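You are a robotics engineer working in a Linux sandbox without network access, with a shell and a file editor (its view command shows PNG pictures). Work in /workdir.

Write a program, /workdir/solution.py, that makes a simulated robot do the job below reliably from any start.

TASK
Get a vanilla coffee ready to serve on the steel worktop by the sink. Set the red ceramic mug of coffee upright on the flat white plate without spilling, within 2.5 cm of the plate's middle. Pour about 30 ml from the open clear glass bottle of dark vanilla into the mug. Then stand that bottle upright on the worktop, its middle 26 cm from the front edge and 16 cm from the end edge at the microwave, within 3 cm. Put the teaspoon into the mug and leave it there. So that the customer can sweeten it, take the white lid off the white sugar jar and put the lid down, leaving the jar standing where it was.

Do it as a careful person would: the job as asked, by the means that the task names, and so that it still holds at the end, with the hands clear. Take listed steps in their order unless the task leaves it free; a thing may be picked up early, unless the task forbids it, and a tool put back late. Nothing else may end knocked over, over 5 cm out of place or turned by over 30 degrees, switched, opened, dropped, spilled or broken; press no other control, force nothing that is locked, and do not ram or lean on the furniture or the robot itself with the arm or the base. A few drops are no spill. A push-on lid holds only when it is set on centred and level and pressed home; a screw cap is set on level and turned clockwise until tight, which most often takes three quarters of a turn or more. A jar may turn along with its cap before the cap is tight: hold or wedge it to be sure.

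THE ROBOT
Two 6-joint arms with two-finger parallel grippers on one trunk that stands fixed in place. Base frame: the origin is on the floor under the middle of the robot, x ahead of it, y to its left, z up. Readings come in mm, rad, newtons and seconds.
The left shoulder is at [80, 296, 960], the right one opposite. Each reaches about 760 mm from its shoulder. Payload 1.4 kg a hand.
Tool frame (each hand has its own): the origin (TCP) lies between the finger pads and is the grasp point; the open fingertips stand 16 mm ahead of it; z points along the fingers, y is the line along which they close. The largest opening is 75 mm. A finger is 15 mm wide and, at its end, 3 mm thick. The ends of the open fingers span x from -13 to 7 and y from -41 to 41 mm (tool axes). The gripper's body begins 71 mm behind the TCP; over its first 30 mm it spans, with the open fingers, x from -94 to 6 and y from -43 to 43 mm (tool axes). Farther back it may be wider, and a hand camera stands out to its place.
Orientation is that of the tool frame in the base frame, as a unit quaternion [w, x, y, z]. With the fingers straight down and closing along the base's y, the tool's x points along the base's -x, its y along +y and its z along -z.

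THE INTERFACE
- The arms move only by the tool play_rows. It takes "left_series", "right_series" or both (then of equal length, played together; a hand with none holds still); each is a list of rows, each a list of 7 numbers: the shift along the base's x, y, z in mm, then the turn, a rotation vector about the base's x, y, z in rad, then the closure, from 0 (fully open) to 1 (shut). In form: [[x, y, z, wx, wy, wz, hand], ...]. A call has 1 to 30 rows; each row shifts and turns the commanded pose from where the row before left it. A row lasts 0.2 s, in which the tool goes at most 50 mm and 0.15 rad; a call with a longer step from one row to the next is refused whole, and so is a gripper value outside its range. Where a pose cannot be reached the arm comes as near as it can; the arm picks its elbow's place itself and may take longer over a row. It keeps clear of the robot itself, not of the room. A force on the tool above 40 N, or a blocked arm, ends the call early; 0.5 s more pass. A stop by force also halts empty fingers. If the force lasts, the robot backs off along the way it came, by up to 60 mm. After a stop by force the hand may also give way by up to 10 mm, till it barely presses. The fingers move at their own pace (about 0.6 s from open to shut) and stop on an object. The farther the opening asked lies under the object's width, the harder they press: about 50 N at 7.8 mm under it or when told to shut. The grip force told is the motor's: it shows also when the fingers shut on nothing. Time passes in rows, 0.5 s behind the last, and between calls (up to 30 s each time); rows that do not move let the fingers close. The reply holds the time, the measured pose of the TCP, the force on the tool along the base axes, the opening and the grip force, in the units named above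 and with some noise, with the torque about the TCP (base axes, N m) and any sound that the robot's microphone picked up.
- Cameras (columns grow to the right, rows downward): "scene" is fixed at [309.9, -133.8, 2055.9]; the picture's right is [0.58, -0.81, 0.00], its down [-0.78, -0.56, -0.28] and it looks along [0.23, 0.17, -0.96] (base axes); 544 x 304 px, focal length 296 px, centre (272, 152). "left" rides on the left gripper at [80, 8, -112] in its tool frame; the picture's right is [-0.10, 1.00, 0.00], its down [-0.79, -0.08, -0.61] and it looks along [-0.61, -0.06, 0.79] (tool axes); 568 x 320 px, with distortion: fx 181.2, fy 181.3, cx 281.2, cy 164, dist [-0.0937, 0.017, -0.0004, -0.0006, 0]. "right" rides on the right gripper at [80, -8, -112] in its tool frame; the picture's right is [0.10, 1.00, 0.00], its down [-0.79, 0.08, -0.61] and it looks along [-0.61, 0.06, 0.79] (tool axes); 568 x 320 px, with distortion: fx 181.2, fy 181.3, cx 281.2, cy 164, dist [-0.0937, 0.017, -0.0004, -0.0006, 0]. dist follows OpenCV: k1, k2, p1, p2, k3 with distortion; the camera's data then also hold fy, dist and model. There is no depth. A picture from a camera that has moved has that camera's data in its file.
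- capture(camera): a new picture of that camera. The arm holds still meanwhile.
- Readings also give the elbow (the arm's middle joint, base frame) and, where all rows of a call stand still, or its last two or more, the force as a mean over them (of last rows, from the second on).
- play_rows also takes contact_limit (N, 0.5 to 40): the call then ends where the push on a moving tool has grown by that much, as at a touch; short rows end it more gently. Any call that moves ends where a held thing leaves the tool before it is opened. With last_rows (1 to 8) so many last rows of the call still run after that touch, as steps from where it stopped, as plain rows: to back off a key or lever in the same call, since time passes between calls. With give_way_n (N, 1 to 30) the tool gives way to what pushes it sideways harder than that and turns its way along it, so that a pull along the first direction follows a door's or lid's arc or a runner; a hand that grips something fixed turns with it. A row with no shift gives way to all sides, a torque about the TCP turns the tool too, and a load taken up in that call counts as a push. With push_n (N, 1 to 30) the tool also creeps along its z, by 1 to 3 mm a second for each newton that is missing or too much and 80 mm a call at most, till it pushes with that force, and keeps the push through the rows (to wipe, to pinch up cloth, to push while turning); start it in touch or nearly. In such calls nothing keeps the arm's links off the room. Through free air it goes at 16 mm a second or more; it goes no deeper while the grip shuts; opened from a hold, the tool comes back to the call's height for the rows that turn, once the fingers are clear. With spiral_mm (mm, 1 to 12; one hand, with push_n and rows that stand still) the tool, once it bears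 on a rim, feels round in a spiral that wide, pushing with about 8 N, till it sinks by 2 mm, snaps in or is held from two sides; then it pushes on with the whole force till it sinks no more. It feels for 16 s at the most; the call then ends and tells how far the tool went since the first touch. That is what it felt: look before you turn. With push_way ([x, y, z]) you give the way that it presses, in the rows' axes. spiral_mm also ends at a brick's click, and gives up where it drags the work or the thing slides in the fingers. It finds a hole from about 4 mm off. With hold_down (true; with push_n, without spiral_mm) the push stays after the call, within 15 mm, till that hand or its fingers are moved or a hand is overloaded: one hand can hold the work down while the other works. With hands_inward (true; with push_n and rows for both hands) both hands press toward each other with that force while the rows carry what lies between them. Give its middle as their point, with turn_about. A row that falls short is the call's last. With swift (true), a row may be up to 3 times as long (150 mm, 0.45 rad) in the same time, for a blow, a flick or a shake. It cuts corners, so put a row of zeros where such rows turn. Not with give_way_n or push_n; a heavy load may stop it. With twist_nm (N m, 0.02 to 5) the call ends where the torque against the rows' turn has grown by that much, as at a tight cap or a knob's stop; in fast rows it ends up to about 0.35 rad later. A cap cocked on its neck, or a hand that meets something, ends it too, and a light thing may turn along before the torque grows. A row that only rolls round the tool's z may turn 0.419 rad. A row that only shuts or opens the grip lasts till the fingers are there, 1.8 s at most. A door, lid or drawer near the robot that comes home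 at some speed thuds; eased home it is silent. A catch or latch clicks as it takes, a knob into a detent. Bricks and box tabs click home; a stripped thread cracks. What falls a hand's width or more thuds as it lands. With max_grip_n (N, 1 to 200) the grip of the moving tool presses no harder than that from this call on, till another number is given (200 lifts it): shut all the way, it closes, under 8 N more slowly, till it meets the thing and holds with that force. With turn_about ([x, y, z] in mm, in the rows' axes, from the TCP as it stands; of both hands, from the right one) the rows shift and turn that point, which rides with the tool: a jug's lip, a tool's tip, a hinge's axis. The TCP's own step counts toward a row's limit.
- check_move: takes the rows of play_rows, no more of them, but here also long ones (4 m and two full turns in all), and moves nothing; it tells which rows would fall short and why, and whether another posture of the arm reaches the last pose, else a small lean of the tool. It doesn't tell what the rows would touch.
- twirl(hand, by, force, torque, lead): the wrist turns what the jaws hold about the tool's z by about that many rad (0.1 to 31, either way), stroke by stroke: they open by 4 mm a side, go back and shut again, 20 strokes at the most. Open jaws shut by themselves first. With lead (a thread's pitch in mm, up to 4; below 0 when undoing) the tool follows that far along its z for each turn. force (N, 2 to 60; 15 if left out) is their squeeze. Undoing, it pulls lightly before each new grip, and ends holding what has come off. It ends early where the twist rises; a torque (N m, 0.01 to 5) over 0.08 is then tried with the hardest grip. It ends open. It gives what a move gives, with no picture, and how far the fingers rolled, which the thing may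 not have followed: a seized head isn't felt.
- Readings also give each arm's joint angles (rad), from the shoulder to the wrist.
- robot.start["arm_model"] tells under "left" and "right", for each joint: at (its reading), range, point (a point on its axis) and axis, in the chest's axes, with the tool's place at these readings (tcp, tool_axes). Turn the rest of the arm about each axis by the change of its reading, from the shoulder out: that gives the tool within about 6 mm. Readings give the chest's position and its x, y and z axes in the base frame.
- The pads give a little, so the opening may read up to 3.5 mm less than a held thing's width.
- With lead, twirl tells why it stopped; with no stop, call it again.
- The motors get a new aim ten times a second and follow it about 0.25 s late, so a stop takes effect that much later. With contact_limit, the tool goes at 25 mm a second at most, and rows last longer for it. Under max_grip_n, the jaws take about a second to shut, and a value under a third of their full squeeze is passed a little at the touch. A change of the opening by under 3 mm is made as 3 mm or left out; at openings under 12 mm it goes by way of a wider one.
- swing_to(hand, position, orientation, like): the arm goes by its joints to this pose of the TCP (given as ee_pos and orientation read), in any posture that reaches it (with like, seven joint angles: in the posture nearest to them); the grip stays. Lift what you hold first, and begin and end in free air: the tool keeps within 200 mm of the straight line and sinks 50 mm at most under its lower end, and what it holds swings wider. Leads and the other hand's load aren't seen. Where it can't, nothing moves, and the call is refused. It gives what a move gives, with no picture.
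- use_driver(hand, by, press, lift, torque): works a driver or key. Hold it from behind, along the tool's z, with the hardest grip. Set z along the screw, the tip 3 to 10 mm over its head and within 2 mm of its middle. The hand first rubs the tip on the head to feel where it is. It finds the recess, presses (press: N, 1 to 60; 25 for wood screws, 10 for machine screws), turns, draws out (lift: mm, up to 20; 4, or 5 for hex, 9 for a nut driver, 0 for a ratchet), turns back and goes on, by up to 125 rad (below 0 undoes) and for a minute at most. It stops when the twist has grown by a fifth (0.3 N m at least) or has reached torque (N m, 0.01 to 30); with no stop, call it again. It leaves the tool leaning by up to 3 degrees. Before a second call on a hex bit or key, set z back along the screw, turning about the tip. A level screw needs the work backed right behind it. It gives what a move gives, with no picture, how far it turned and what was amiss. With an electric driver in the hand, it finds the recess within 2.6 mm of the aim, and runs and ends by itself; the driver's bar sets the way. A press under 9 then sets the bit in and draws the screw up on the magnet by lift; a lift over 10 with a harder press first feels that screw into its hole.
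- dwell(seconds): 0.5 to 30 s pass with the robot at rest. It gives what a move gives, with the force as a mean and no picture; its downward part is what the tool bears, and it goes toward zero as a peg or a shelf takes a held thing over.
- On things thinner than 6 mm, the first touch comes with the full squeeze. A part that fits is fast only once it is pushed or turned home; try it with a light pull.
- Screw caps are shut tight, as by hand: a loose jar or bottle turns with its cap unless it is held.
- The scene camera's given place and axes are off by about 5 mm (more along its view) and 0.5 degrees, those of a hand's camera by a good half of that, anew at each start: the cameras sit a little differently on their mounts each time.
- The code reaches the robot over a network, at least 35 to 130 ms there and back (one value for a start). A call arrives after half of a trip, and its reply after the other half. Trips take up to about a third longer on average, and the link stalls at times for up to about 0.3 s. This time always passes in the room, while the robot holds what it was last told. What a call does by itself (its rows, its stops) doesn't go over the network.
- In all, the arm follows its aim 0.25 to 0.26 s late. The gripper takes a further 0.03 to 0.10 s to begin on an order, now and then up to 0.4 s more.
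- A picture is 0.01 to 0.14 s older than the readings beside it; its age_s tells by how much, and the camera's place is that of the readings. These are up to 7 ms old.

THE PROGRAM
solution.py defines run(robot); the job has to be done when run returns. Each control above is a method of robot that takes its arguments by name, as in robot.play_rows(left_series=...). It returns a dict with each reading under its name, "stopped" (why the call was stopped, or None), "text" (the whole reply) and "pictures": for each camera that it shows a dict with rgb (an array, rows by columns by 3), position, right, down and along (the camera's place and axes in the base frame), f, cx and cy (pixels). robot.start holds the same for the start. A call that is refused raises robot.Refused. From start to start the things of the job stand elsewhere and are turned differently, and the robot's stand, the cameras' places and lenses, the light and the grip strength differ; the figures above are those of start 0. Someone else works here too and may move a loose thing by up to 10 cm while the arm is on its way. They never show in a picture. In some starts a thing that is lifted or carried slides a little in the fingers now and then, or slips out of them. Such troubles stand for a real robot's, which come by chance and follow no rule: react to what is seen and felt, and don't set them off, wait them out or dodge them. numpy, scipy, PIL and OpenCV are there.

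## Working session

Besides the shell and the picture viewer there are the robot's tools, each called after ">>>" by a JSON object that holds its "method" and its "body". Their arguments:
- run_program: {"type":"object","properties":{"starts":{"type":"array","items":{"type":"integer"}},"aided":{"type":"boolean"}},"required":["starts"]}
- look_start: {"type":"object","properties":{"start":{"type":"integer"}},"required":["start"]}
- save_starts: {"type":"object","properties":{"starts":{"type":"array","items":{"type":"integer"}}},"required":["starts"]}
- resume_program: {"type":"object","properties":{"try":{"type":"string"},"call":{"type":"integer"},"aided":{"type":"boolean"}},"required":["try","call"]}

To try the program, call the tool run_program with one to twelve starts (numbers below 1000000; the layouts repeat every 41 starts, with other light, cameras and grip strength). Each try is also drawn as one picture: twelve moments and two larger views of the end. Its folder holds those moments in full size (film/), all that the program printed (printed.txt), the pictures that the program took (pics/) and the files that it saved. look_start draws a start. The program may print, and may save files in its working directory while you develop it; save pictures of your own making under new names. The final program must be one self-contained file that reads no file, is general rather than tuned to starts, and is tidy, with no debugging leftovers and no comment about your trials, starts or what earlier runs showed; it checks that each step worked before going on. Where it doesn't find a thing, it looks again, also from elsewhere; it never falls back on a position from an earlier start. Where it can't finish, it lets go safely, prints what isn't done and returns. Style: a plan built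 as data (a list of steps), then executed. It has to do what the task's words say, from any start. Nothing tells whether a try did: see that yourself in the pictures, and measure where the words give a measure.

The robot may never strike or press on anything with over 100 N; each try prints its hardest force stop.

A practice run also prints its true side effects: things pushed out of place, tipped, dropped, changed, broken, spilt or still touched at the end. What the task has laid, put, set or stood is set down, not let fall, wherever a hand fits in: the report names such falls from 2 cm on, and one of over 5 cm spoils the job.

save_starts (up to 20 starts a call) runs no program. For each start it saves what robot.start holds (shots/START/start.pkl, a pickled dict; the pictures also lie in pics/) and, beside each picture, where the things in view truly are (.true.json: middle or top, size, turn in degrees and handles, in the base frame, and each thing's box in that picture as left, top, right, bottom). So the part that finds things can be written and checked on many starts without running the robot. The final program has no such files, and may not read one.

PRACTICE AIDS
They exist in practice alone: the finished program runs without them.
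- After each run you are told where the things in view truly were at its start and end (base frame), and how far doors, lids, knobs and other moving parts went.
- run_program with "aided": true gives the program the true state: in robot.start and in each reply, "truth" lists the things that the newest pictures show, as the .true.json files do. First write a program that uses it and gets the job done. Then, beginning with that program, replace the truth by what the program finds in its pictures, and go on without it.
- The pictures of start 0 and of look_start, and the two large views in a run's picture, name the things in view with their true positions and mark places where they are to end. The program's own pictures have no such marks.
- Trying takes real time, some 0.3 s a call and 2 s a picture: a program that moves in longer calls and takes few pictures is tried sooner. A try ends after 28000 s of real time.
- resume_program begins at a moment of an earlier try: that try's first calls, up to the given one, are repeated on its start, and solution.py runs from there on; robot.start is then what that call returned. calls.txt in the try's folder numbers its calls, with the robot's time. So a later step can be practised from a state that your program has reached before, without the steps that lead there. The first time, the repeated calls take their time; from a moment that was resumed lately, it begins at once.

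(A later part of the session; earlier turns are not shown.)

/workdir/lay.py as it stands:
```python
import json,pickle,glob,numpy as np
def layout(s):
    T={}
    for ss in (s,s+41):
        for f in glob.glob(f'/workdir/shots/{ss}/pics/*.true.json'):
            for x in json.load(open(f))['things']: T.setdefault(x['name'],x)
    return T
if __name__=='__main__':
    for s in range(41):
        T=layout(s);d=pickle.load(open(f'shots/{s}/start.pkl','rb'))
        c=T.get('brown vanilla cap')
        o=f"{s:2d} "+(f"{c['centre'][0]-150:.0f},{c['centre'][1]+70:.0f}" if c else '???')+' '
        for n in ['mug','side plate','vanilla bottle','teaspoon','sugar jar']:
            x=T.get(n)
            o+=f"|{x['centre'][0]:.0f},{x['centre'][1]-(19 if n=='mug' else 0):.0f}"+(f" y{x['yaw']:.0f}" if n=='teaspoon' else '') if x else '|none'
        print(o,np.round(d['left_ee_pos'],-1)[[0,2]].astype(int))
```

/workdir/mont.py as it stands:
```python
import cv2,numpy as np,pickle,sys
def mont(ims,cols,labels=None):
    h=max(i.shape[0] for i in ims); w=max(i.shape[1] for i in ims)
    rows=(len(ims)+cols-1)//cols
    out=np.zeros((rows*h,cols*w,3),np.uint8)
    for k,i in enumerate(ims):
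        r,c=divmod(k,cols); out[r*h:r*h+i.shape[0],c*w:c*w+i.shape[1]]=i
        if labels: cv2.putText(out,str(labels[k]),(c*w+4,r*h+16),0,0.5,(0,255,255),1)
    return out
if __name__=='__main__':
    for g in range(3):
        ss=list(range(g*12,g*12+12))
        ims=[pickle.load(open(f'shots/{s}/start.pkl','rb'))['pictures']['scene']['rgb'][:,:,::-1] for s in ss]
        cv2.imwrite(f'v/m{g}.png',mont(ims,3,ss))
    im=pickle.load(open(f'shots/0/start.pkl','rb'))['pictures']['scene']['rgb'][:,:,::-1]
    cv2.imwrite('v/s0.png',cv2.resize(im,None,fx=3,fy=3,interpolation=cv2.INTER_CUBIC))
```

```bash
cd /workdir; cat src/f_job.py src/z_dev.py; cat build.sh off.py offall.sh
```

```text
# ---------------------------------------------------------------- handling things

VIEWPOINTS = ((10, 0, 62, 83, -35, 38), (-35, 8, 60, 83, 20, -25))
OTHER_VIEWPOINTS = ((-5, 22, 85, 80, -25, 25), (-25, 25, 88, 80, 10, -10))
BYSTANDERS = {"soap", "bowl", "cap"}


class Hands:
    """Finds, takes, carries and sets down things with either arm."""

    def __init__(self, robot):
        readings = dict(robot.start)
        self.arms = {side: Arm(robot, side, readings) for side in SIDES}
        self.world = World(robot, self.arms)
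        self.sought = {"plate", "mug", "jar", "bottle", "spoon"} | BYSTANDERS

    def place_of(self, name):
        return self.world.things[name].pose

    def knows_places(self):
        things = self.world.things
        return bool(things) and all(things[name].seen for name in (self.sought - BYSTANDERS) & set(things))

    def survey(self):
        """Looks over the worktop from several viewpoints, and from more if something is missing."""
        world = self.world
        if world.things:
            self.clear_hands()
        else:
            for arm in self.arms.values():
                rise = solve_joints(arm.side, straight(arm.pose, shift(z=1110 - arm.pose[2, 3]) @ arm.pose, 5))[0]
                arm.follow(np.vstack([rise[1:], mirrored(arm.side, HOME)]))
        world.views = [world.take(camera) for camera in world.cameras]
        for viewpoints in (VIEWPOINTS, OTHER_VIEWPOINTS):
            for arm in self.arms.values():
                for joints in viewpoints:
                    arm.follow(mirrored(arm.side, joints))
                    world.views.append(world.take(arm.side))
                arm.follow(mirrored(arm.side, HOME))
            world.find_all(self.sought)
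            if self.knows_places():
                return
        missing = [name for name in self.sought - BYSTANDERS if not world.things[name].seen]
        raise Trouble("not found: " + ", ".join(missing))

    def proceed(self, arm, way, pace, toward):
        """Follows joints; on the way toward a thing it stops to see that all is still in place."""
        places = origin(tool_pose(arm.side, way))
        stops = [np.argmax(norm(places - places[-1], axis=1) < left) for left in (170, 80) if toward]
        for part in filter(len, np.split(way, stops)):
            arm.follow(part, pace)
            self.feel(arm)
            if toward:
                arm.settle(2 if (part[-1] == way[-1]).all() else 10)
                if self.world.glance(toward, arm.side):
                    raise Trouble("something has been moved")

    def travel(self, arm, joints, toward=None):
        way = free_route(Space(self.world, arm, arm.opening, arm.load), joints)
        self.proceed(arm, way, 0.5 if arm.held else 0.8, toward)

    def carry(self, arm, tool, toward=None):
        """Goes to a tool pose with the held thing low and upright."""
        tools = level_route(Space(self.world, arm, arm.opening, arm.load), tool)
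        self.proceed(arm, solve_joints(arm.side, tools)[0], 0.35, toward)

    def feel(self, arm):
        if arm.held and not arm.feels_thing():
            raise Trouble(f"the {arm.held} has left the fingers")

    def close_on(self, name, choice):
        """Brings the chosen hand to a thing and shuts it."""
        _, arm, grasp = choice
        if not possible(choice.merit):
            raise Trouble(f"no hand can take the {name}")
        arm.grip(grasp.opening)
        self.travel(arm, solve_joints(arm.side, self.place_of(name) @ grasp.standoff)[0], name)
        pose = self.world.close_up(self.world.things[name], self.world.latest(arm.side))
        if pose is None:
            self.world.things[name].seen = False
            raise Trouble(f"the {name} does not show from close by")
        arm.grasp = grasp
        *nearing, last = pose @ straight(grasp.standoff, grasp.tool, 4)[1:]
        for tool in nearing:
            arm.shift_to(tool, 0.25)
            arm.settle(1.5)
        if name == "spoon":
            arm.touch_down(last)
        else:
            arm.shift_to(last, 0.2)
            arm.settle()
        arm.grip(0)
        if not arm.feels_thing():
            raise Trouble(f"the fingers have missed the {name}")
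        return pose

    def pick(self, name, choice):
        """Lifts a thing as chosen."""
        pose, arm = self.close_on(name, choice), choice.arm
        arm.held = self.world.things.pop(name).name
        arm.bear(SHAPES[name].weight)
        arm.shift_to(pose @ arm.grasp.lifted, 0.2)
        arm.settle(4)
        self.feel(arm)
        return arm

    def holding(self, name, use):
        """Gets a thing into a hand so that it is fit for a use, if need be by way of a handier place."""
        world, use = self.world, cache(use)
        for arm in self.arms.values():
            if arm.held == name:
                if possible(np.ravel(use(arm, arm.grasp))[0]):
                    return arm
                self.put_aside(arm, use)
        self.clear_hands()
        choice = choose(world, name, use)
        if choice.merit < 5 and "jar" not in name:
            merit, spot = relay(world, name, self.place_of(name), takings(world, name), use)
            if merit > choice.merit + 5:
                self.set_down(self.pick(name, choose(world, name, partial(reach, world, name, spot))), spot)
                self.review()
                choice = choose(world, name, use)
        return self.pick(name, choice)

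    def stand(self, name, goal, toward=None):
        """Stands a thing at a goal, turned as is handiest."""
        arm = self.holding(name, lambda arm, grasp: reach(self.world, name, goal, arm, grasp).max())
        self.set_down(arm, goal @ SPINS[reach(self.world, name, goal, arm, arm.grasp).argmax()], toward)

    def set_down(self, arm, goal, toward=None):
        """Carries the held thing to a pose, lowers it until it stands and lets go of it."""
        self.carry(arm, goal @ arm.grasp.lifted, toward)
        arm.settle()
        arm.touch_down(goal @ arm.grasp.tool)
        self.let_go(arm, goal)

    def put_aside(self, arm, use=lambda arm, grasp: COMFORT):
        """Sets the held thing down close by, where it can be taken anew for a use."""
        merit, spot = relay(self.world, arm.held, arm.held_pose, [(UNSPUN, arm, arm.grasp)], use)
        if not possible(merit):
            raise Trouble(f"there is no place for the {arm.held}")
        self.set_down(arm, spot)
        self.review()

    def let_go(self, arm, pose):
        """Opens the fingers and backs away; what was held is taken to be at the pose."""
        arm.relax()
        if arm.held:
            self.world.put(arm.held, pose)
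        arm.held = None
        arm.grip(arm.grasp.opening)
        away, arm.grasp = arm.held_pose @ arm.grasp.standoff, None
        arm.shift_to(away, 0.25)

    def park(self):
        """Takes the empty hands off whatever they are at, and out of the way."""
        for arm in self.arms.values():
            if arm.grasp and not (arm.held and arm.feels_thing()):
                fallen = shift(*origin(arm.held_pose)[:2], TOP) @ turn(2, bearing(*arm.held_pose[:2, 0]))
                self.let_go(arm, fallen)
        for arm in self.arms.values():
            if not arm.held and np.abs(arm.joints - mirrored(arm.side, HOME)).max() > 12:
                self.travel(arm, mirrored(arm.side, HOME))
                arm.grip(WIDEST)

    def review(self):
        self.park()
        self.world.look()

    def clear_hands(self):
        self.park()
        for arm in self.arms.values():
            if arm.held:
                self.put_aside(arm)


# ---------------------------------------------------------------- the job

VANILLA = 30.0                  # ml
BOTTLE_GOAL = (260, -160)       # from the worktop's corner


class Job(Hands):
    """The steps of the job, each with the test that tells whether it is done."""

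    def __init__(self, robot):
        super().__init__(robot)
        self.first_depth = None     # of the coffee under the rim, before any vanilla
        self.poured = 0.0
        self.jar_place = None       # where the jar stood when it was first touched

    def stands_at(self, name, goal, within):
        thing = self.world.things.get(name)
        return bool(thing and thing.seen and apart(thing.pose, goal) < within)

    def set_mug(self):
        self.stand("mug", shift(*origin(self.place_of("plate"))[:2], TOP + PLATE_FLOOR), "plate")

    def mug_is_set(self):
        return "plate" in self.world.things and self.stands_at("mug", self.place_of("plate"), 18)

    def pour(self):
        """Tips the bottle step by step while the other hand's camera watches the coffee rise."""
        world = self.world
        plan = cache(partial(plan_pour, world, {arm: lookouts(world, arm) for arm in self.arms.values()}))

        def use(arm, grasp):
            onward = reach(world, "bottle", self.bottle_goal(), arm, grasp).max()
            return plan(arm, grasp).merit - 4 * (not possible(onward))
        arm = self.holding("bottle", use)
        watcher, (merit, tools, lookout) = world.other(arm), plan(arm, arm.grasp)
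        if not possible(merit):
            raise Trouble("there is no way to pour while the other hand watches")
        self.carry(arm, tools(0), "mug")
        self.travel(watcher, lookout, "mug")
        watched = world.close_up(world.things["mug"], world.latest(watcher.side))
        if watched is None:
            raise Trouble("the mug does not show from close by")
        if self.first_depth is None:
            self.first_depth = coffee_depth(world.latest(watcher.side), watched)
        tilt = 58
        try:
            arm.slide(tools(np.linspace(0, tilt, 12)[1:]), 0.5)
            arm.settle()
            while tilt < TILTS[-1]:
                depth = coffee_depth(world.take(watcher.side), watched)
                volume = np.pi * mug_bore((depth + self.first_depth) / 2) ** 2 * (self.first_depth - depth) / 1000
                gain, self.poured = volume - self.poured, volume
                if volume + gain / 2 > VANILLA - 2:
                    break
                tilt += 2 if volume < 2 else np.clip((VANILLA - volume - 2 * gain) / 12, 0, 1.2)
                arm.slide(tools(np.array([tilt])), 0.05)
                self.feel(arm)
        finally:
            arm.slide(tools(np.linspace(tilt, 0, 16)[1:]), 0.6)

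    def is_poured(self):
        return self.poured > VANILLA - 8

    def bottle_goal(self):
        return shift(*(self.world.corner + BOTTLE_GOAL), TOP)

    def stand_bottle(self):
        self.stand("bottle", self.bottle_goal())

    def bottle_stands(self):
        return self.is_poured() and self.stands_at("bottle", self.bottle_goal(), 18)

    def dip_spoon(self):
        world = self.world
        arm = self.holding("spoon", lambda arm, grasp: dippings(world, arm, grasp)[0].max())
        merits, spoons = dippings(world, arm, arm.grasp)
        spoon = spoons[merits.argmax()]
        self.travel(arm, solve_joints(arm.side, shift(z=RIM_CLEARANCE) @ spoon @ arm.grasp.tool)[0], "mug")
        arm.shift_to(shift(z=15) @ spoon @ arm.grasp.tool, 0.2)
        arm.settle()
        arm.touch_down(spoon @ arm.grasp.tool)
        self.feel(arm)
        self.let_go(arm, spoon)
        world.take(arm.side)
        self.sought.remove("spoon")

    def spoon_is_in(self):
        return "spoon" not in self.sought

    def open_jar(self):
        """One hand holds the jar down while the other pulls at the lid, harder and harder."""
        self.clear_hands()
        place, hold, pull = plan_opening(self.world)
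        if apart(place, self.place_of("jar")) > 0:
            stood = self.place_of("jar")
            arm = self.holding("jar", partial(reach, self.world, "jar", place))
            self.note_jar(stood)
            self.set_down(arm, place)
            self.review()
        holder, puller = hold.arm, pull.arm
        self.close_on("jar", hold)
        self.note_jar(self.place_of("jar"))
        jar = self.close_on("jar", pull)
        shut = puller.pose[2, 3] - holder.pose[2, 3]
        for force in range(3, 34, 3):
            holder.bear(-force - 1.0)
            puller.bear(force)
            if puller.pose[2, 3] - holder.pose[2, 3] > shut + 10:
                break
        else:
            raise Trouble("the lid does not come off")
        if not puller.feels_thing():
            raise Trouble("the fingers have slid off the lid")
        puller.held, puller.pull = "lid", SHAPES["lid"].weight
        puller.shift_to(shift(z=42) @ jar @ puller.grasp.tool, 0.3)
        puller.grasp = puller.grasp.moved(shift(z=-LID_SEAT))
        self.world.put("open jar", self.world.things.pop("jar").pose)
        self.sought = self.sought - {"jar"} | {"open jar", "lid"}
        holder.bear(0.0)
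        self.let_go(holder, None)

    def note_jar(self, pose):
        if self.jar_place is None:
            self.jar_place = pose

    def jar_is_open(self):
        return "open jar" in self.sought

    def lay_lid(self):
        for arm in self.arms.values():
            if arm.held == "lid":
                self.world.put("jar", self.jar_place)       # keeps that place free
                try:
                    self.put_aside(arm)
                finally:
                    del self.world.things["jar"]

    def lid_lies(self):
        return "lid" in self.world.things and self.world.things["lid"].seen

    def return_jar(self):
        arm = self.holding("open jar", partial(reach, self.world, "open jar", self.jar_place))
        self.set_down(arm, self.jar_place)

    def jar_is_back(self):
        return self.jar_place is None or self.stands_at("open jar", self.jar_place, 15)


Step = namedtuple("Step", "words do is_done")
PLAN = [
    Step("find the things", Job.survey, Job.knows_places),
    Step("set the mug on the plate", Job.set_mug, Job.mug_is_set),
    Step("pour 30 ml of vanilla into the mug", Job.pour, Job.is_poured),
    Step("stand the bottle in its place", Job.stand_bottle, Job.bottle_stands),
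    Step("put the teaspoon into the mug", Job.dip_spoon, Job.spoon_is_in),
    Step("take the lid off the sugar jar", Job.open_jar, Job.jar_is_open),
    Step("put the lid down", Job.lay_lid, Job.lid_lies),
    Step("leave the jar where it was", Job.return_jar, Job.jar_is_back),
]
TRIES = 5


def attempt(robot, job, words, action):
    try:
        action(job)
    except (Trouble, robot.Refused) as trouble:
        print(f"Trouble ({words}): {trouble}")


def run(robot):
    """Works on the first step that is not done, looks at the outcome, and so on to the end."""
    job, tries = Job(robot), Counter()
    while undone := [step for step in PLAN if not step.is_done(job)]:
        step = undone[0]
        tries[step] += 1
        if tries[step] > TRIES:
            attempt(robot, job, "let go", Job.clear_hands)
            print("Not done: " + "; ".join(step.words for step in undone))
            return
        attempt(robot, job, step.words, step.do)
        if step is not PLAN[0]:
            attempt(robot, job, "look at the outcome", Job.review)
    print("All is done.")


import pickle as _pickle, time as _time, traceback as _tb
class _Recorder:
    def __init__(self, robot):
        self.robot, self.Refused, self.start = robot, robot.Refused, robot.start
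        self.log = [("start", {}, self._pack(robot.start), {})]
    def _pack(self, reply):
        out = dict(reply)
        out["pictures"] = {c: {**p, "rgb": cv2.imencode(".png", np.ascontiguousarray(p["rgb"]))[1].tobytes()} for c, p in (reply.get("pictures") or {}).items()}
        return out
    def __getattr__(self, name):
        def call(**kw):
            t = _time.time()
            reply = getattr(self.robot, name)(**kw)
            self.log.append((name, kw, self._pack(reply), dict(_tag(), real=_time.time() - t)))
            return reply
        return call
def _tag():
    import sys
    f = sys._getframe(2); names = []; info = {}
    while f:
        names.append(f.f_code.co_name)
        if f.f_code.co_name == "play" and "self" in f.f_locals:
            a = f.f_locals["self"]
            info.update(side=a.side, aim=np.array(f.f_locals["aims"][-1]), before=np.array(a.aim), offsets=a.offsets.copy(),
                        held=a.held, pull=a.pull, trim=a.trim.copy(), target=np.array(a.target), gap=a.gap,
                        grasp=a.grasp and a.grasp.tool)
        if f.f_code.co_name == "attempt":
            j = f.f_locals["job"]; w = j.world
            info.update(things={n: (t.pose.copy(), t.seen) for n, t in w.things.items()}, corner=w.corner,
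                        errors={n: c.errors.copy() for n, c in w.cameras.items()}, poured=j.poured,
                        arms={s: dict(held=a.held, grasp=a.grasp and a.grasp.tool, joints=a.joints, opening=a.opening) for s, a in w.arms.items()})
        if f.f_code.co_name == "pour":
            info.update({k: f.f_locals[k] for k in ("tilt", "watched", "depth") if k in f.f_locals})
        f = f.f_back
    info["stack"] = [n for n in names[::-1] if not n.startswith(("<", "_"))]
    return info
_run = run
def run(robot):
    rec = _Recorder(robot); t = _time.time(); c = _time.process_time()
    try:
        _run(rec)
    except Exception:
        print(_tb.format_exc()[-900:])
    finally:
        _pickle.dump(rec.log, open("log.pkl", "wb"))
        print("calls", len(rec.log), "real %.0f cpu %.0f" % (_time.time() - t, _time.process_time() - c))
cd /workdir; cat src/[a-y]_*.py src/z_dev.py > solution.py; python -c "import solution"
"""offline planner test with a kinematic fake"""
from dv import *
import dv,pickle,io,contextlib
class Fake:
    class Refused(Exception): pass
    def __init__(s,lay):
        s.start=pickle.load(open(f'shots/{lay}/start.pkl','rb'));s.n=0;s.rows=0;s.notes=[]
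    def play_rows(s,**kw):
        (k,rows),=kw.items();side=k.split('_')[0];a=s.job.arms[side];rows=np.array(rows);s.n+=1;s.rows+=len(rows)
        assert len(rows)<=30 and norm(rows[:,:3],axis=1).max()<=50 and norm(rows[:,3:6],axis=1).max()<=.15,(len(rows),norm(rows[:,:3],axis=1).max(),norm(rows[:,3:6],axis=1).max())
        aims=sys._getframe(1).f_locals['aims'];q=aims[-1]-a.pull*a.give(a.target)
        f=sys._getframe(1);st=[]
        while f: st.append(f.f_code.co_name);L=f.f_locals if f.f_code.co_name=='touch_down' else None;f=f.f_back;q=a.read if L and 'depth' in L else q
        if 'open_jar' in st and 'bear' in st and a.pull>8: q=a.read+[0,-3,0,0,0,0]
        sg=SIDES[side];ang=np.radians([-sg*q[0],q[1],0,q[2],q[3],90+sg*q[4],-sg*q[5]])
        op=a.gap if a.gap>0 else (np.mean(a.grasp.width) if a.grasp else 0)
        return {side+'_joint angles':ang,side+'_opening':op,'stopped':None}
def sim(lay,seed=0,jit=8):
    rng=np.random.default_rng(seed*100+lay);T=layout(lay);r=Fake(lay);j=Job(r);r.job=j;w=j.world
    c=np.array(T['brown vanilla cap']['centre'][:2])+[-150,70];w.corner=c
    for n in('plate','mug','jar','bottle','spoon','cap'):
        t=T[NAMES[n]];w.put(n,shift(*(truepos(t,n)+rng.uniform(-jit,jit,2)*(n!='cap')*(seed>0)),TOP)@turn(2,t['yaw'] if n in('mug','spoon') else 0),True)
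    w.put('soap',shift(*(c+[550,-600]),TOP),True);w.put('bowl',shift(*(c+[500,-380]),TOP),True)
    for a in j.arms.values():
        a.offsets=rng.normal(size=6)*[.6,.7,.9,2,2.5,3]*(seed>0);a.follow(mirrored(a.side,HOME))
    def look():
        for t in w.things.values(): t.seen=True
        return False
    w.look=look;w.glance=lambda *a:False;w.latest=lambda c:None;w.take=lambda c:None;w.close_up=lambda t,v:t.pose
    d=[50.]
    def cd(v,m): d[0]-=2;return d[0]
    dv.coffee_depth=cd
    out=[];pk=j.close_on
    def close_on(name,ch):
        if ch.arm: out.append(f"{name[:3]}{ch.arm.side[0].upper()}{np.degrees(np.arcsin(-ch.grasp.tool[2,2])):.0f}:{ch.merit:.0f}")
        return pk(name,ch)
    j.close_on=close_on
    t=time.time()
    try:
        for st in PLAN[1:]:
            if not st.is_done(j): st.do(j);j.review()
            assert st.is_done(j),st.words
    except Trouble as e: out.append('FAIL '+st.words[:12]+': '+str(e))
    return j,f"{lay:2d} "+' '.join(out)+f" | {r.n} {time.time()-t:.0f}s"
def main():
    seed=int(sys.argv[1])
    for lay in map(int,sys.argv[2:]): print(sim(lay,seed)[1],flush=True)
def top(w,extra=(),side=False,size=1.0):
    """top view (x up, y left) of things and ball sets"""
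    im=np.full((int(700*size),int(1000*size),3),255,np.uint8)
    def P(x,y): return (int((550-y)*size),int((850-x)*size))
    for p in posts_of(w,None): cv2.circle(im,P(p[0],p[1]),int(p[3]*size),(0,0,0),2 if p[2]>TOP+50 else 1)
    cv2.line(im,P(w.corner[0],w.corner[1]),P(w.corner[0],-500),(0,0,0));cv2.line(im,P(w.corner[0],w.corner[1]),P(900,w.corner[1]),(0,0,0))
    for B,c in extra:
        for b in B.reshape(-1,4): cv2.circle(im,P(b[0],b[1]),int(b[3]*size),c,1)
    return im
def staged(lay,seed=0,upto='mug'):
    rng=np.random.default_rng(seed*100+lay);T=layout(lay);r=Fake(lay);j=Job(r);r.job=j;w=j.world
    c=np.array(T['brown vanilla cap']['centre'][:2])+[-150,70];w.corner=c
    for n in('plate','mug','jar','bottle','spoon','cap'):
        t=T[NAMES[n]];w.put(n,shift(*truepos(t,n),TOP)@turn(2,t['yaw'] if n in('mug','spoon') else 0),True)
    w.put('soap',shift(*(c+[550,-600]),TOP),True);w.put('bowl',shift(*(c+[500,-380]),TOP),True)
    for a in j.arms.values(): a.follow(mirrored(a.side,HOME))
    if upto: w.put('mug',shift(*origin(w.things['plate'].pose)[:2],TOP+9)@turn(2,120),True)
    return j,w,*j.arms.values()
def why(sp,poses):
    q,room=solve_joints(sp.arm.side,poses,sp.arm.offsets)
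    if room.min()<.3:
        i=room.argmin();d=np.minimum(q[i]-LOWEST,HIGHEST-q[i]);return f'j{d.argmin()+1}' if d.min()<.3 else 'far%.0f'%-room.min()
    B=arm_balls(sp.arm.side,q,sp.opening,sp.load).reshape(-1,4);P=B.T[:3];g={}
    for n,b in zip('sink tap beyond trolley micro wall stand mast'.split(),sp.boxes[1:]): g[n]=(box_gap(P,b)-B[:,3]).min()
    for p in sp.posts: g['p%d'%(p[2]-TOP)]=min(g.get('p%d'%(p[2]-TOP),1e3),(post_gap(P,p)-B[:,3]).min())
    g['arm']=ball_gaps(B,sp.others);k=min(g,key=g.get);return f'{k}:{g[k]:.0f}'
if __name__=='__main__': main()
export OMP_NUM_THREADS=1 OPENBLAS_NUM_THREADS=1
python off.py $1 $(seq 0 20) > /tmp/o1.txt 2>&1 &
python off.py $1 $(seq 21 40) > /tmp/o2.txt 2>&1; wait; cat /tmp/o1.txt /tmp/o2.txt
```

```bash
cd /workdir; cat sl.py tr.py pv.py fit3.py; ls -d */ ; ls runs 2>/dev/null | tail -3
```

```text
import sys,pickle,numpy as np,itertools
def load(run):
    import glob
    return pickle.load(open(glob.glob(f'/workdir/runs/{run}*/log.pkl')[0],'rb'))
if __name__=='__main__':
    L=load(sys.argv[1]);depth=int(sys.argv[2]) if len(sys.argv)>2 else 4
    def key(e):
        s=e[1][3].get('stack',[]);s=s[s.index('attempt')+1:] if 'attempt' in s else s
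        return '/'.join(s[:depth])
    for k,g in itertools.groupby(enumerate(L),key):
        g=list(g);print(g[0][0],k,len(g),'pics',sum(e[0]=='capture' for _,e in g),'real %.0f'%sum(e[3].get('real',0) for _,e in g),'t',g[-1][1][2].get('time'))
"""trace of calls: python tr.py RUN a b"""
from dv import *
from sl import load
def trace(L,a,b):
    for i,(n,kw,o,t) in list(enumerate(L))[a:b]:
        s=t.get('stack',[]);s=s[s.index('attempt')+2:-1] if 'attempt' in s else s
        s='/'.join(x[:7] for x in s if x not in('follow','glide','slide','stand','holding','call','play'))
        if n=='capture': print(i,s,kw['camera']);continue
        if 'side' not in t: continue
        sd=t['side'];A=Arm.__new__(Arm);A.side=sd;A.readings=o;A.offsets=t['offsets']
        T=tool_pose(sd,t['target']);P=A.pose;C=tool_pose(sd,t['aim']+t['offsets'])
        print(i,s,sd[0],len(kw[sd+'_series']),'P',origin(P).round(),'miss',(origin(P)-origin(T)).round(),rotation_between(T,P).round(),'cmd-P',(origin(C)-origin(P)).round(),'op %.1f'%A.opening,'F',np.round(o[sd+'_contact_force']),'pull',t['pull'],'STOP' if o['stopped'] else '')
if __name__=='__main__': trace(load(sys.argv[1]),int(sys.argv[2]),int(sys.argv[3]))
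"""pictures of a run with the world's overlay: python pv.py RUN cols scale idx..."""
from dv import *
import glob
def rl2(run): return rlog(glob.glob(f'/workdir/runs/{run}*/log.pkl')[0].split('/')[-2])
def state(L,i):
    """world and view as they were at call i (a capture)"""
    rd=dict(L[0][2]);arms={s:Arm(None,s,rd) for s in SIDES};f=Feed();w=World(f,arms)
    for n,kw,o,t in L[1:i+1]:
        if n!='capture': rd.update(o)
    n,kw,o,t=L[i]
    for k,c in w.cameras.items(): c.correct(t['errors'][k])
    for s,a in arms.items():
        d=t['arms'][s];a.held=d['held'];a.grasp=None if d['grasp'] is None else Grasp(d['grasp'],None,None,0,(0,99),0)
    w.corner=t['corner']
    for k,(p,s) in t['things'].items(): w.put(k,p,s)
    f.o=o
    return w,(w.take(kw['camera']) if n=='capture' else None)
def overlay(L,i,scale=1,plain=False):
    w,v=state(L,i);items=[(t.shape,t.pose) for t in w.things.values()]+[(SHAPES[a.held],a.held_pose) for a in w.arms.values() if a.held]
    return np.ascontiguousarray(draw(v,[] if plain else items,scale=scale))
if __name__=='__main__':
    L=rl2(sys.argv[1]);ix=[int(x) for x in sys.argv[4:]]
    cv2.imwrite('v/a.png',mont([overlay(L,abs(i),float(sys.argv[3]),i<0) for i in ix],int(sys.argv[2]),ix))
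from dv import *
from sl import load
from scipy.optimize import minimize
np.set_printoptions(precision=2)
K=np.radians([80,80,80,10,10,10])*1000
W={'mug':4.8,'bottle':2.1,'jar':2.2,'open jar':2.0,'lid':.2,'spoon':.2}
rows=[]
for run in sys.argv[1:]:
  L=load(run);last={}
  for i,(n,kw,o,t) in enumerate(L):
    if n!='play_rows' or 'side' not in t: continue
    sd=t['side'];A=Arm.__new__(Arm);A.side=sd;A.readings=o;A.offsets=t['offsets'];st=t['stack']
    prev=last.get(sd);last[sd]=A.read
    if prev is None or o['stopped'] or {'touch_down','bear','relax','grip'}&set(st): continue
    *fr,tool=joint_frames(sd,A.joints);tq=np.zeros(6)
    if t['held']:
        h={'mug':45,'bottle':55}.get(t['held'],10);mid=origin(tool@inv(t['grasp'])@shift(z=h))
        tq=W[t['held']]*np.array([np.cross(f[:3,a],mid-origin(f))[2] for f,a in zip(fr,JOINT_AXES)])/K
    J=np.radians(np.array([np.cross(f[:3,a],origin(tool)-origin(f)) for f,a in zip(fr,JOINT_AXES)])).T
    R=np.array(kw[sd+'_series']);P=tool_pose(sd,t['aim']);Q=[t['aim']]
    for r in R[::-1]:
        p=origin(P)-r[:3];P=twist(-np.degrees(r[3:6]))@P;P[:3,3]=p;Q.append(solve_joints(sd,P)[0])
    Q=np.array(Q[::-1])
    rows.append(dict(i=i,k=(run,sd),y=t['aim']-A.read-tq,Q=Q,prev=prev,J=J,mv=A.read-prev,settle='settle' in st,n=len(R),want=t['target']-t['offsets'],step=norm(J@(A.read-prev)),st=st,d0=Q[0]-prev-tq))
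def ev(f,gain,ret=False):
    b={};E=[]
    for r in rows:
        bb=b.get(r['k'],np.zeros(6));d=np.clip(r['d0']-bb,-f,f)
        for dq in np.diff(r['Q'],axis=0): d=np.clip(d+dq,-f,f)
        e=r['y']-bb-d;E.append(r['J']@e);b[r['k']]=bb+gain*e*(np.abs(r['mv'])>.2)
    E=np.array(E)
    return E if ret else np.mean(norm(E,axis=1))
for gain in(0,.3,.6,1):
    r=minimize(lambda f:ev(np.abs(f),gain),[.3,.6,.4,.4,.3,.3],method='Powell',options=dict(maxiter=3,xtol=.02));E=norm(ev(np.abs(r.x),gain,True),axis=1)
    s=np.array([x['settle'] for x in rows]);big=np.array([x['step']>60 for x in rows])
    print(gain,np.abs(r.x),'all %.1f settle %.1f big %.1f small %.1f p90 %.1f'%(E.mean(),E[s].mean(),E[big].mean(),E[~s&~big].mean(),np.percentile(E[~s&~big],90)))
print('nofric',ev(np.zeros(6)+1e-3,1))
for r in rows[:40]: print(r['i'],r['n'],'y',r['y'],'mv',r['mv'])
old/
pics/
runs/
shots/
src/
start0/
v/
015_start9
016_start0
017_start0
```

```bash
cd /workdir; cat t12.py t14.py dv.py | head -190
```

```text
from pv import *
from scipy.optimize import minimize
L=rl2('017')
# handle votes
for ix in((126,127,128),(244,245,246)):
  for i in ix:
    w,v=state(L,i);mug=shift(639,101,919);angles=np.arange(0,360,5)
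    P=placed(inv(v.pose)@mug@turn(2,angles),HANDLE_BALLS[:,:3]);px=v.project(P)
    red=sampled(v.colours['red'],*px)*v.shows(P,*px,v.screened)
    vo=(red-np.maximum(np.roll(red,5,0),np.roll(red,-5,0))).mean(1).clip(0);print(i,v.camera.name,[(int(a),round(float(x),2)) for a,x in zip(angles,vo) if x>.1])
# in-hand fit
for i in(104,109,114,155,157,160,162,166,167,168):
    if L[i][0]!='capture' or L[i][1]['camera']!='left': continue
    w,v=state(L,i);a=w.arms['left'];sh=SHAPES[a.held];rg=v.range_map(arm_balls('left',a.joints,a.opening))
    def mv(t): return a.held_pose@shift(*t.T[:3])@turn(0,t.T[3])@turn(1,t.T[4])
    sp=np.array([4,4,4,3,3.])
    def sc(t):
        f,s=edge_fit(v,sh,mv(t),rg,2);return f/np.maximum(s,.5)+.3*colour_fit(v,sh,mv(t),rg)-.004*((t/sp)**2).sum(1)
    t=best_fit(sc,sp,8,200);print(i,a.held,t,'foot',origin(mv(t))-origin(a.held_pose),'top',origin(mv(t)@shift(z=sh.height))-origin(a.held_pose@shift(z=sh.height)),sc(np.array([t,0*t])).round(2)*100,edge_fit(v,sh,mv(t[None]),rg,2)[1]*100)
# bore
w,v=state(L,182);m=L[183][3]['watched'];print('watched',origin(m),origin(v.pose))
eye=origin(inv(m)@v.pose);b=bearing(*-eye[:2]);grey=cv2.GaussianBlur(v.rgb.mean(2),(0,0),.6)
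def ring(r,d,an,m=m): return sampled(grey,*v.project(placed(inv(v.pose)@m,columns(r*cos(b+an),r*sin(b+an),MUG_RIM-d)[None])))[0]
for an in range(-80,81,20):
    d=np.arange(35,65,.2);p=ring(mug_bore(d),d,an+0*d);print(an,p[::10].round().astype(int),d[np.argmax(p<(p[:10].mean()+40)/2)].round(1))
im=np.ascontiguousarray(draw(v,[(SHAPES['mug'],m),(Round(((0,1),(1,1)),((95-54.8,mug_bore(54.8)),(95,35.7)),(),None,(0,0)),m)],scale=4));cv2.imwrite('v/a.png',im[600:,1600:])
import pickle,numpy as np
np.set_printoptions(precision=3,suppress=True)
D=pickle.load(open('/tmp/D.pkl','rb'));keys=sorted({(d[0],d[2]) for d in D})
y=np.array([d[4]@d[5][1] for d in D]);C=np.array([[(d[0],d[2])==k for k in keys] for d in D],float)
G=-np.array([d[6] for d in D]);Ld=-np.array([d[7] for d in D])
for name,X in(('2',G[:,1:2]),('23',G[:,1:3]),('234',G[:,1:4])):
    A=np.column_stack([X,Ld[:,1],C]);c=np.linalg.lstsq(A,y,rcond=None)[0];print(name,c,'rms %.2f'%(y-A@c).std())
for k,col in zip(keys,C.T):
    m=col>0;print(k,m.sum(),np.polyfit(G[m,1],y[m],1))
import sys,time,glob
from rl import *
from mont import mont
from lay import layout
for f in sorted(glob.glob('/workdir/src/[a-y]_*.py')): exec(compile(open(f).read(),f,'exec'))
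np.set_printoptions(precision=1,suppress=True,linewidth=200)
NAMES={'mug':'mug','plate':'side plate','bottle':'vanilla bottle','jar':'sugar jar','cap':'brown vanilla cap','spoon':'teaspoon','lid':'white sugar lid'}
def truepos(t,n):
    c=np.array(t['centre'][:2],float)
    if n=='mug': c-=19*np.array([cos(t['yaw']),sin(t['yaw'])])
    if n=='spoon': c+=48*np.array([cos(t['yaw']),sin(t['yaw'])])
    return c
class Feed:
    def capture(self,camera): return self.o
def survey_views(run):
    L=rlog(run);readings=dict(L[0][2]);arms={s:Arm(None,s,readings) for s in SIDES};f=Feed();w=World(f,arms)
    for n,kw,o,tag in L[1:]:
        if n=='capture': f.o=o;w.take(kw['camera'])
        else: readings.update(o)
    w.adjust((4,3,2,1.5,1,.7,.5,.4))
    return w
def draw(v,items,mask=False,scale=1):
    im=v.rgb[:,:,::-1].astype(np.uint8).copy()
    if mask:
        m=cv2.resize(v.screened,(v.width,v.height),interpolation=0)<9000;im[m]=im[m]//2+np.array([80,40,0],np.uint8)
    im=cv2.resize(im,None,fx=scale,fy=scale,interpolation=cv2.INTER_CUBIC)
    for shape,pose in items:
        local=(inv(v.pose)@pose)[None];eye=origin(inv(local))
        P,_,F=shape.outline(eye,2);P=placed(local,P);F=F>0;a,r=v.project(P)
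        for x,y in zip(a[F],r[F]):
            if -9<x<999 and -9<y<999: cv2.circle(im,(int((x+.5)*scale),int((y+.5)*scale)),0 if scale<2 else 1,(0,255,255),-1)
    return im if v.camera.name=='scene' else im[::-1,::-1]
```

```bash
cd /workdir; python sl.py 017 4 | cut -c1-110; python tr.py 017 172 232 | cut -c1-170; ls runs/017_start0; cat runs/017_start0/printed.txt
```

```text
0  1 pics 0 real 0 t 0.0
1 survey/follow/glide/play 2 pics 0 real 13 t 6.9
3 survey/take 3 pics 3 real 4 t None
6 survey/follow/glide/play 1 pics 0 real 4 t 10.1
7 survey/take 1 pics 1 real 1 t None
8 survey/follow/glide/play 1 pics 0 real 5 t 12.8
9 survey/take 1 pics 1 real 1 t None
10 survey/follow/glide/play 2 pics 0 real 8 t 17.8
12 survey/take 1 pics 1 real 1 t None
13 survey/follow/glide/play 1 pics 0 real 6 t 20.5
14 survey/take 1 pics 1 real 1 t None
15 survey/follow/glide/play 1 pics 0 real 5 t 23.1
16 set_mug/stand/holding/pick 22 pics 3 real 96 t 60.4
38 review/park/let_go/relax 1 pics 0 real 11 t 61.6
39 review/park/let_go/grip 1 pics 0 real 8 t 62.8
40 review/park/let_go/shift_to 1 pics 0 real 10 t 65.1
41 review/park/travel/proceed 1 pics 0 real 17 t 70.0
42 review/park/grip/play 1 pics 0 real 5 t 71.2
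43 review/look/take 3 pics 3 real 6 t None
46 set_mug/stand/holding/pick 27 pics 9 real 131 t 103.4
73 set_mug/stand/set_down/carry 1 pics 0 real 19 t 107.3
74 review/park/let_go/relax 1 pics 0 real 8 t 108.5
75 review/park/let_go/grip 1 pics 0 real 4 t 109.9
76 review/park/let_go/shift_to 1 pics 0 real 7 t 112.2
77 review/park/travel/proceed 1 pics 0 real 13 t 116.9
78 review/park/grip/play 1 pics 0 real 4 t 118.1
79 review/look/take 3 pics 3 real 5 t None
82 set_mug/stand/holding/pick 20 pics 6 real 93 t 144.8
102 set_mug/stand/set_down/carry 16 pics 12 real 61 t None
118 set_mug/stand/set_down/touch_down 3 pics 0 real 21 t 163.1
121 set_mug/stand/set_down/let_go 3 pics 0 real 18 t 168.0
124 review/park/travel/proceed 1 pics 0 real 11 t 171.9
125 review/park/grip/play 1 pics 0 real 3 t 173.2
126 review/look/take 3 pics 3 real 4 t None
129 pour/holding/pick/close_on 20 pics 6 real 70 t 199.0
149 pour/holding/pick/bear 1 pics 0 real 4 t 200.3
150 pour/holding/pick/shift_to 1 pics 0 real 5 t 201.9
151 pour/holding/pick/settle 3 pics 0 real 14 t 205.7
154 pour/carry/proceed/follow 1 pics 0 real 18 t 210.3
155 pour/carry/proceed/glance 4 pics 4 real 8 t None
159 pour/carry/proceed/follow 1 pics 0 real 11 t 213.8
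160 pour/carry/proceed/glance 4 pics 4 real 6 t None
164 pour/carry/proceed/follow 1 pics 0 real 11 t 217.1
165 pour/carry/proceed/settle 1 pics 0 real 5 t 218.3
166 pour/carry/proceed/glance 4 pics 4 real 6 t None
170 pour/travel/proceed/follow 1 pics 0 real 14 t 223.9
171 pour/travel/proceed/glance 4 pics 4 real 6 t None
175 pour/travel/proceed/follow 1 pics 0 real 6 t 226.7
176 pour/travel/proceed/glance 4 pics 4 real 6 t None
180 pour/travel/proceed/follow 1 pics 0 real 10 t 229.8
181 pour/travel/proceed/settle 1 pics 0 real 4 t 231.0
182 pour/travel/proceed/glance 1 pics 1 real 1 t None
183 pour/slide/follow/glide 1 pics 0 real 19 t 236.3
184 pour/settle/follow/glide 2 pics 0 real 9 t 238.6
186 pour/take 1 pics 1 real 2 t None
187 pour/slide/follow/glide 1 pics 0 real 9 t 241.4
188 pour/take 1 pics 1 real 2 t None
189 pour/slide/follow/glide 1 pics 0 real 9 t 244.2
190 pour/take 1 pics 1 real 1 t None
191 pour/slide/follow/glide 1 pics 0 real 10 t 247.0
192 pour/take 1 pics 1 real 1 t None
193 pour/slide/follow/glide 1 pics 0 real 9 t 249.9
194 pour/take 1 pics 1 real 1 t None
195 pour/slide/follow/glide 1 pics 0 real 10 t 252.8
196 pour/take 1 pics 1 real 1 t None
197 pour/slide/follow/glide 1 pics 0 real 9 t 255.7
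198 pour/take 1 pics 1 real 2 t None
199 pour/slide/follow/glide 1 pics 0 real 10 t 258.5
200 pour/take 1 pics 1 real 1 t None
201 pour/slide/follow/glide 1 pics 0 real 9 t 261.1
202 pour/take 1 pics 1 real 1 t None
203 pour/slide/follow/glide 1 pics 0 real 8 t 263.7
204 pour/take 1 pics 1 real 1 t None
205 pour/slide/follow/glide 1 pics 0 real 10 t 266.3
206 pour/take 1 pics 1 real 1 t None
207 pour/slide/follow/glide 1 pics 0 real 10 t 269.0
208 pour/take 1 pics 1 real 2 t None
209 pour/slide/follow/glide 1 pics 0 real 17 t 271.6
210 pour/take 1 pics 1 real 3 t None
211 pour/slide/follow/glide 1 pics 0 real 17 t 274.3
212 pour/take 1 pics 1 real 2 t None
213 pour/slide/follow/glide 1 pics 0 real 18 t 276.9
214 pour/take 1 pics 1 real 1 t None
215 pour/slide/follow/glide 1 pics 0 real 12 t 278.9
216 pour/take 1 pics 1 real 2 t None
217 pour/slide/follow/glide 1 pics 0 real 17 t 281.6
218 pour/take 1 pics 1 real 2 t None
219 pour/slide/follow/glide 1 pics 0 real 26 t 284.2
220 pour/take 1 pics 1 real 4 t None
221 pour/slide/follow/glide 1 pics 0 real 31 t 286.2
222 pour/take 1 pics 1 real 4 t None
223 pour/slide/follow/glide 1 pics 0 real 32 t 288.2
224 pour/take 1 pics 1 real 2 t None
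225 pour/slide/follow/glide 2 pics 0 real 52 t 296.5
227 review/park/travel/proceed 1 pics 0 real 18 t 301.8
228 review/park/grip/play 1 pics 0 real 4 t 302.8
229 review/look/take 3 pics 3 real 7 t None
232 stand_bottle/stand/set_down/carry 1 pics 0 real 21 t 308.9
233 stand_bottle/stand/set_down/settle 3 pics 0 real 16 t 312.4
236 stand_bottle/stand/set_down/touch_down 3 pics 0 real 18 t 316.7
239 stand_bottle/stand/set_down/let_go 3 pics 0 real 17 t 321.6
242 review/park/travel/proceed 1 pics 0 real 12 t 326.2
243 review/park/grip/play 1 pics 0 real 2 t 327.1
244 review/look/take 3 pics 3 real 5 t None
247 dip_spoon/holding/pick/close_on 18 pics 3 real 71 t 353.9
265 dip_spoon/holding/pick/bear 1 pics 0 real 4 t 355.1
266 dip_spoon/holding/pick/shift_to 1 pics 0 real 6 t 357.1
267 dip_spoon/holding/pick/settle 1 pics 0 real 3 t 358.3
268 dip_spoon/holding/set_down/carry 1 pics 0 real 18 t 363.7
269 dip_spoon/holding/set_down/settle 1 pics 0 real 5 t 364.9
270 dip_spoon/holding/set_down/touch_down 5 pics 0 real 23 t 371.6
275 dip_spoon/holding/set_down/let_go 3 pics 0 real 17 t 376.4
278 dip_spoon/holding/review/park 2 pics 0 real 18 t 382.2
280 dip_spoon/holding/review/look 3 pics 3 real 5 t None
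283 dip_spoon/holding/pick/close_on 19 pics 3 real 95 t 408.1
302 dip_spoon/holding/pick/bear 1 pics 0 real 4 t 409.3
303 dip_spoon/holding/pick/shift_to 1 pics 0 real 7 t 411.3
304 dip_spoon/travel/proceed/follow 1 pics 0 real 19 t 417.3
305 dip_spoon/travel/proceed/glance 1 pics 1 real 1 t None
306 dip_spoon/travel/proceed/follow 1 pics 0 real 10 t 420.2
307 dip_spoon/travel/proceed/glance 4 pics 4 real 7 t None
311 dip_spoon/travel/proceed/follow 1 pics 0 real 14 t 426.1
312 dip_spoon/travel/proceed/settle 3 pics 0 real 10 t 429.6
315 dip_spoon/travel/proceed/glance 4 pics 4 real 6 t None
319 dip_spoon/shift_to/slide/follow 1 pics 0 real 21 t 434.7
320 dip_spoon/settle/follow/glide 3 pics 0 real 15 t 438.2
323 dip_spoon/touch_down/shift_to/slide 1 pics 0 real 6 t 439.8
324 dip_spoon/touch_down/bear/follow 1 pics 0 real 6 t 441.1
325 dip_spoon/touch_down/shift_to/slide 1 pics 0 real 5 t 442.2
326 dip_spoon/let_go/relax/glide 1 pics 0 real 5 t 443.4
327 dip_spoon/let_go/grip/play 1 pics 0 real 7 t 444.6
328 dip_spoon/let_go/shift_to/slide 1 pics 0 real 7 t 447.4
329 dip_spoon/take 1 pics 1 real 2 t None
330 review/park/travel/proceed 1 pics 0 real 12 t 452.9
331 review/park/grip/play 1 pics 0 real 3 t 454.3
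332 review/look/take 3 pics 3 real 4 t None
335 open_jar/close_on/grip/play 1 pics 0 real 8 t 458.4
336 open_jar/close_on/travel/proceed 15 pics 9 real 39 t None
351 open_jar/close_on/shift_to/slide 1 pics 0 real 7 t 473.6
352 open_jar/close_on/settle/follow 3 pics 0 real 10 t 477.1
355 open_jar/close_on/shift_to/slide 1 pics 0 real 3 t 478.5
356 open_jar/close_on/settle/follow 3 pics 0 real 9 t 482.0
359 open_jar/close_on/shift_to/slide 1 pics 0 real 3 t 483.6
360 open_jar/close_on/settle/follow 3 pics 0 real 9 t 487.2
363 open_jar/close_on/grip/play 2 pics 0 real 8 t 489.8
365 open_jar/close_on/travel/proceed 7 pics 3 real 37 t None
372 open_jar/close_on/shift_to/slide 1 pics 0 real 7 t 499.2
373 open_jar/close_on/settle/follow 3 pics 0 real 13 t 502.7
376 open_jar/close_on/shift_to/slide 1 pics 0 real 5 t 504.3
377 open_jar/close_on/settle/follow 3 pics 0 real 15 t 507.8
380 open_jar/close_on/shift_to/slide 1 pics 0 real 7 t 509.4
381 open_jar/close_on/settle/follow 1 pics 0 real 6 t 510.5
382 open_jar/close_on/grip/play 1 pics 0 real 5 t 511.7
383 open_jar/bear/follow/glide 8 pics 0 real 58 t 523.1
391 open_jar/shift_to/slide/follow 1 pics 0 real 16 t 526.2
392 open_jar/bear/follow/glide 1 pics 0 real 21 t 529.0
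393 open_jar/let_go/relax/glide 1 pics 0 real 5 t 530.1
394 open_jar/let_go/grip/play 1 pics 0 real 10 t 531.3
395 open_jar/let_go/shift_to/slide 1 pics 0 real 8 t 533.7
396 review/park/travel/proceed 1 pics 0 real 19 t 538.8
397 review/park/grip/play 1 pics 0 real 3 t 539.8
398 review/look/take 3 pics 3 real 6 t None
401 lay_lid/put_aside/set_down/carry 2 pics 0 real 41 t 553.1
403 lay_lid/put_aside/set_down/settle 1 pics 0 real 4 t 554.3
404 lay_lid/put_aside/set_down/touch_down 3 pics 0 real 12 t 558.4
407 lay_lid/put_aside/set_down/let_go 3 pics 0 real 14 t 563.1
410 lay_lid/put_aside/review/park 2 pics 0 real 11 t 568.0
412 lay_lid/put_aside/review/look 3 pics 3 real 5 t None
415 review/look/take 3 pics 3 real 7 t None
172 travel/proceed/glance/look scene
173 travel/proceed/glance/look left
174 travel/proceed/glance/look right
175 travel/proceed r 5 P [ 672.  -17. 1151.] miss [-3. -2.  1.] [-0.  0.  0.] cmd-P [ 3.  2. -1.] op 75.0 F [-14.  -4.  -5.] pull 0.0 
176 travel/proceed/glance right
177 travel/proceed/glance/look scene
178 travel/proceed/glance/look left
179 travel/proceed/glance/look right
180 travel/proceed r 5 P [ 674.   62. 1117.] miss [-2. -1.  3.] [0. 0. 0.] cmd-P [ 2.  1. -3.] op 75.0 F [-14.  -7.  -2.] pull 0.0 
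181 travel/proceed/settle r 3 P [ 676.   63. 1116.] miss [0. 0. 1.] [ 0. -0.  0.] cmd-P [ 2.  1. -4.] op 75.0 F [-9. -4. -1.] pull 0.0 
182 travel/proceed/glance right
183  l 22 P [ 626.  193. 1064.] miss [-4.  1. 17.] [-1. -1.  1.] cmd-P [ 4. -2.  9.] op 48.3 F [-2.  1. -1.] pull 1.8 
184 settle l 3 P [ 629.  191. 1049.] miss [-1. -1.  3.] [-0. -0.  0.] cmd-P [ 4. -1.  6.] op 48.3 F [ 2. -1.  1.] pull 1.8 
185 settle l 3 P [ 630.  191. 1045.] miss [ 0. -0. -2.] [-0.  0.  0.] cmd-P [ 4. -1.  8.] op 48.3 F [1. 0. 0.] pull 1.8 
186  right
187  l 10 P [ 633.  191. 1043.] miss [ 1. -2. -5.] [-0.  0.  0.] cmd-P [ 4.  0. 11.] op 48.3 F [-4.  2. -2.] pull 1.8 
188  right
189  l 10 P [ 635.  193. 1042.] miss [ 1. -1. -6.] [ 0.  0. -0.] cmd-P [ 4. -0. 13.] op 48.3 F [-2.  1. -3.] pull 1.8 
190  right
191  l 10 P [ 636.  194. 1044.] miss [-0. -2. -6.] [-0.  0.  0.] cmd-P [ 5.  1. 12.] op 48.3 F [-3.  1. -2.] pull 1.8 
192  right
193  l 10 P [ 639.  195. 1044.] miss [-0. -1. -7.] [ 0.  0. -0.] cmd-P [ 5. -0. 13.] op 48.3 F [-2. -0. -2.] pull 1.8 
194  right
195  l 10 P [ 642.  196. 1047.] miss [ 0. -2. -5.] [ 0.  0. -0.] cmd-P [ 4.  1. 12.] op 48.2 F [ 6. -3.  2.] pull 1.8 
196  right
197  l 10 P [ 644.  196. 1049.] miss [-0. -2. -5.] [ 0.  1. -0.] cmd-P [ 4.  1. 12.] op 48.2 F [-2.  1. -2.] pull 1.8 
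198  right
199  l 10 P [ 646.  196. 1050.] miss [-0. -2. -5.] [ 0.  1. -0.] cmd-P [ 4.  1. 12.] op 48.2 F [ 0. -1. -0.] pull 1.8 
200  right
201  l 9 P [ 649.  196. 1044.] miss [ -0.  -3. -12.] [ 0.  1. -0.] cmd-P [ 4.  1. 19.] op 48.2 F [-9.  4. -6.] pull 1.8 
202  right
203  l 9 P [ 650.  196. 1048.] miss [ -1.  -3. -10.] [ 0.  1. -0.] cmd-P [ 5.  2. 17.] op 48.2 F [-2.  1. -1.] pull 1.8 
204  right
205  l 9 P [ 653.  197. 1048.] miss [ -1.  -3. -12.] [ 0.  1. -0.] cmd-P [ 4.  2. 19.] op 48.2 F [-2.  0. -4.] pull 1.8 
206  right
207  l 9 P [ 656.  197. 1050.] miss [  0.  -3. -11.] [ 1.  1. -1.] cmd-P [ 3.  2. 19.] op 48.2 F [ 8. -3.  1.] pull 1.8 
208  right
209  l 9 P [ 658.  196. 1049.] miss [  0.  -3. -15.] [ 0.  1. -0.] cmd-P [ 3.  2. 23.] op 48.2 F [ 6. -2.  0.] pull 1.8 
210  right
211  l 9 P [ 661.  197. 1048.] miss [  0.  -3. -17.] [ 0.  2. -1.] cmd-P [ 3.  2. 25.] op 48.2 F [-8.  4. -6.] pull 1.8 
212  right
213  l 9 P [ 663.  197. 1053.] miss [  1.  -2. -14.] [ 0.  2. -0.] cmd-P [ 2.  1. 23.] op 48.2 F [ 4. -1.  0.] pull 1.8 
214  right
215  l 6 P [ 664.  196. 1053.] miss [  0.  -3. -15.] [ 1.  2. -1.] cmd-P [ 2.  2. 23.] op 48.2 F [ 6. -2. -0.] pull 1.8 
216  right
217  l 9 P [ 666.  197. 1055.] miss [  1.  -1. -15.] [ 1.  2. -0.] cmd-P [ 2. -0. 23.] op 48.2 F [ 3. -0. -3.] pull 1.8 
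218  right
219  l 9 P [ 668.  196. 1055.] miss [  1.  -1. -18.] [ 0.  2. -0.] cmd-P [ 1.  0. 27.] op 48.2 F [ 0. -2. -3.] pull 1.8 
220  right
221  l 6 P [ 669.  195. 1057.] miss [  1.  -2. -17.] [ 1.  2. -0.] cmd-P [ 1.  1. 26.] op 48.2 F [ 4. -1. -1.] pull 1.8 
222  right
223  l 6 P [ 670.  196. 1059.] miss [  2.  -1. -17.] [ 1.  2. -0.] cmd-P [ 1. -0. 26.] op 48.2 F [ 7. -3. -0.] pull 1.8 
224  right
225  l 16 P [ 618.  190. 1055.] miss [ 50.  11. -90.] [ 43.  24. -27.] cmd-P [ 2.  1. 19.] op 47.2 F [-1.  0. -4.] pull 1.8 
226  l 16 P [ 572.  176. 1133.] miss [  4.  -2. -12.] [ 1.  1. -1.] cmd-P [ 1.  0. 19.] op 47.2 F [ 7. -1.  2.] pull 1.8 
227 park/travel/proceed r 23 P [ 233. -326. 1169.] miss [ 5. -1.  3.] [ 0. -0. -0.] cmd-P [-2. -1. -0.] op 75.0 F [-0. -1. -1.] pull 0.0 
228 park/grip r 2 P [ 232. -326. 1168.] miss [ 4. -1.  2.] [ 0.  0. -0.] cmd-P [-1. -1.  0.] op 75.0 F [ 0. -0.  1.] pull 0.0 
229 look scene
230 look left
231 look right
calls.txt
film
film.png
log.pkl
pics
printed.txt
solution.py
Trouble (set the mug on the plate): the left arm was stopped: stopped in row 7 (left hand): the held thing left the tool; the commanded pose is now the measured one
Trouble (set the mug on the plate): the left arm was stopped: stopped in row 10 (left hand): the held thing left the tool; the commanded pose is now the measured one
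All is done.
calls 418 real 2251 cpu 67
```

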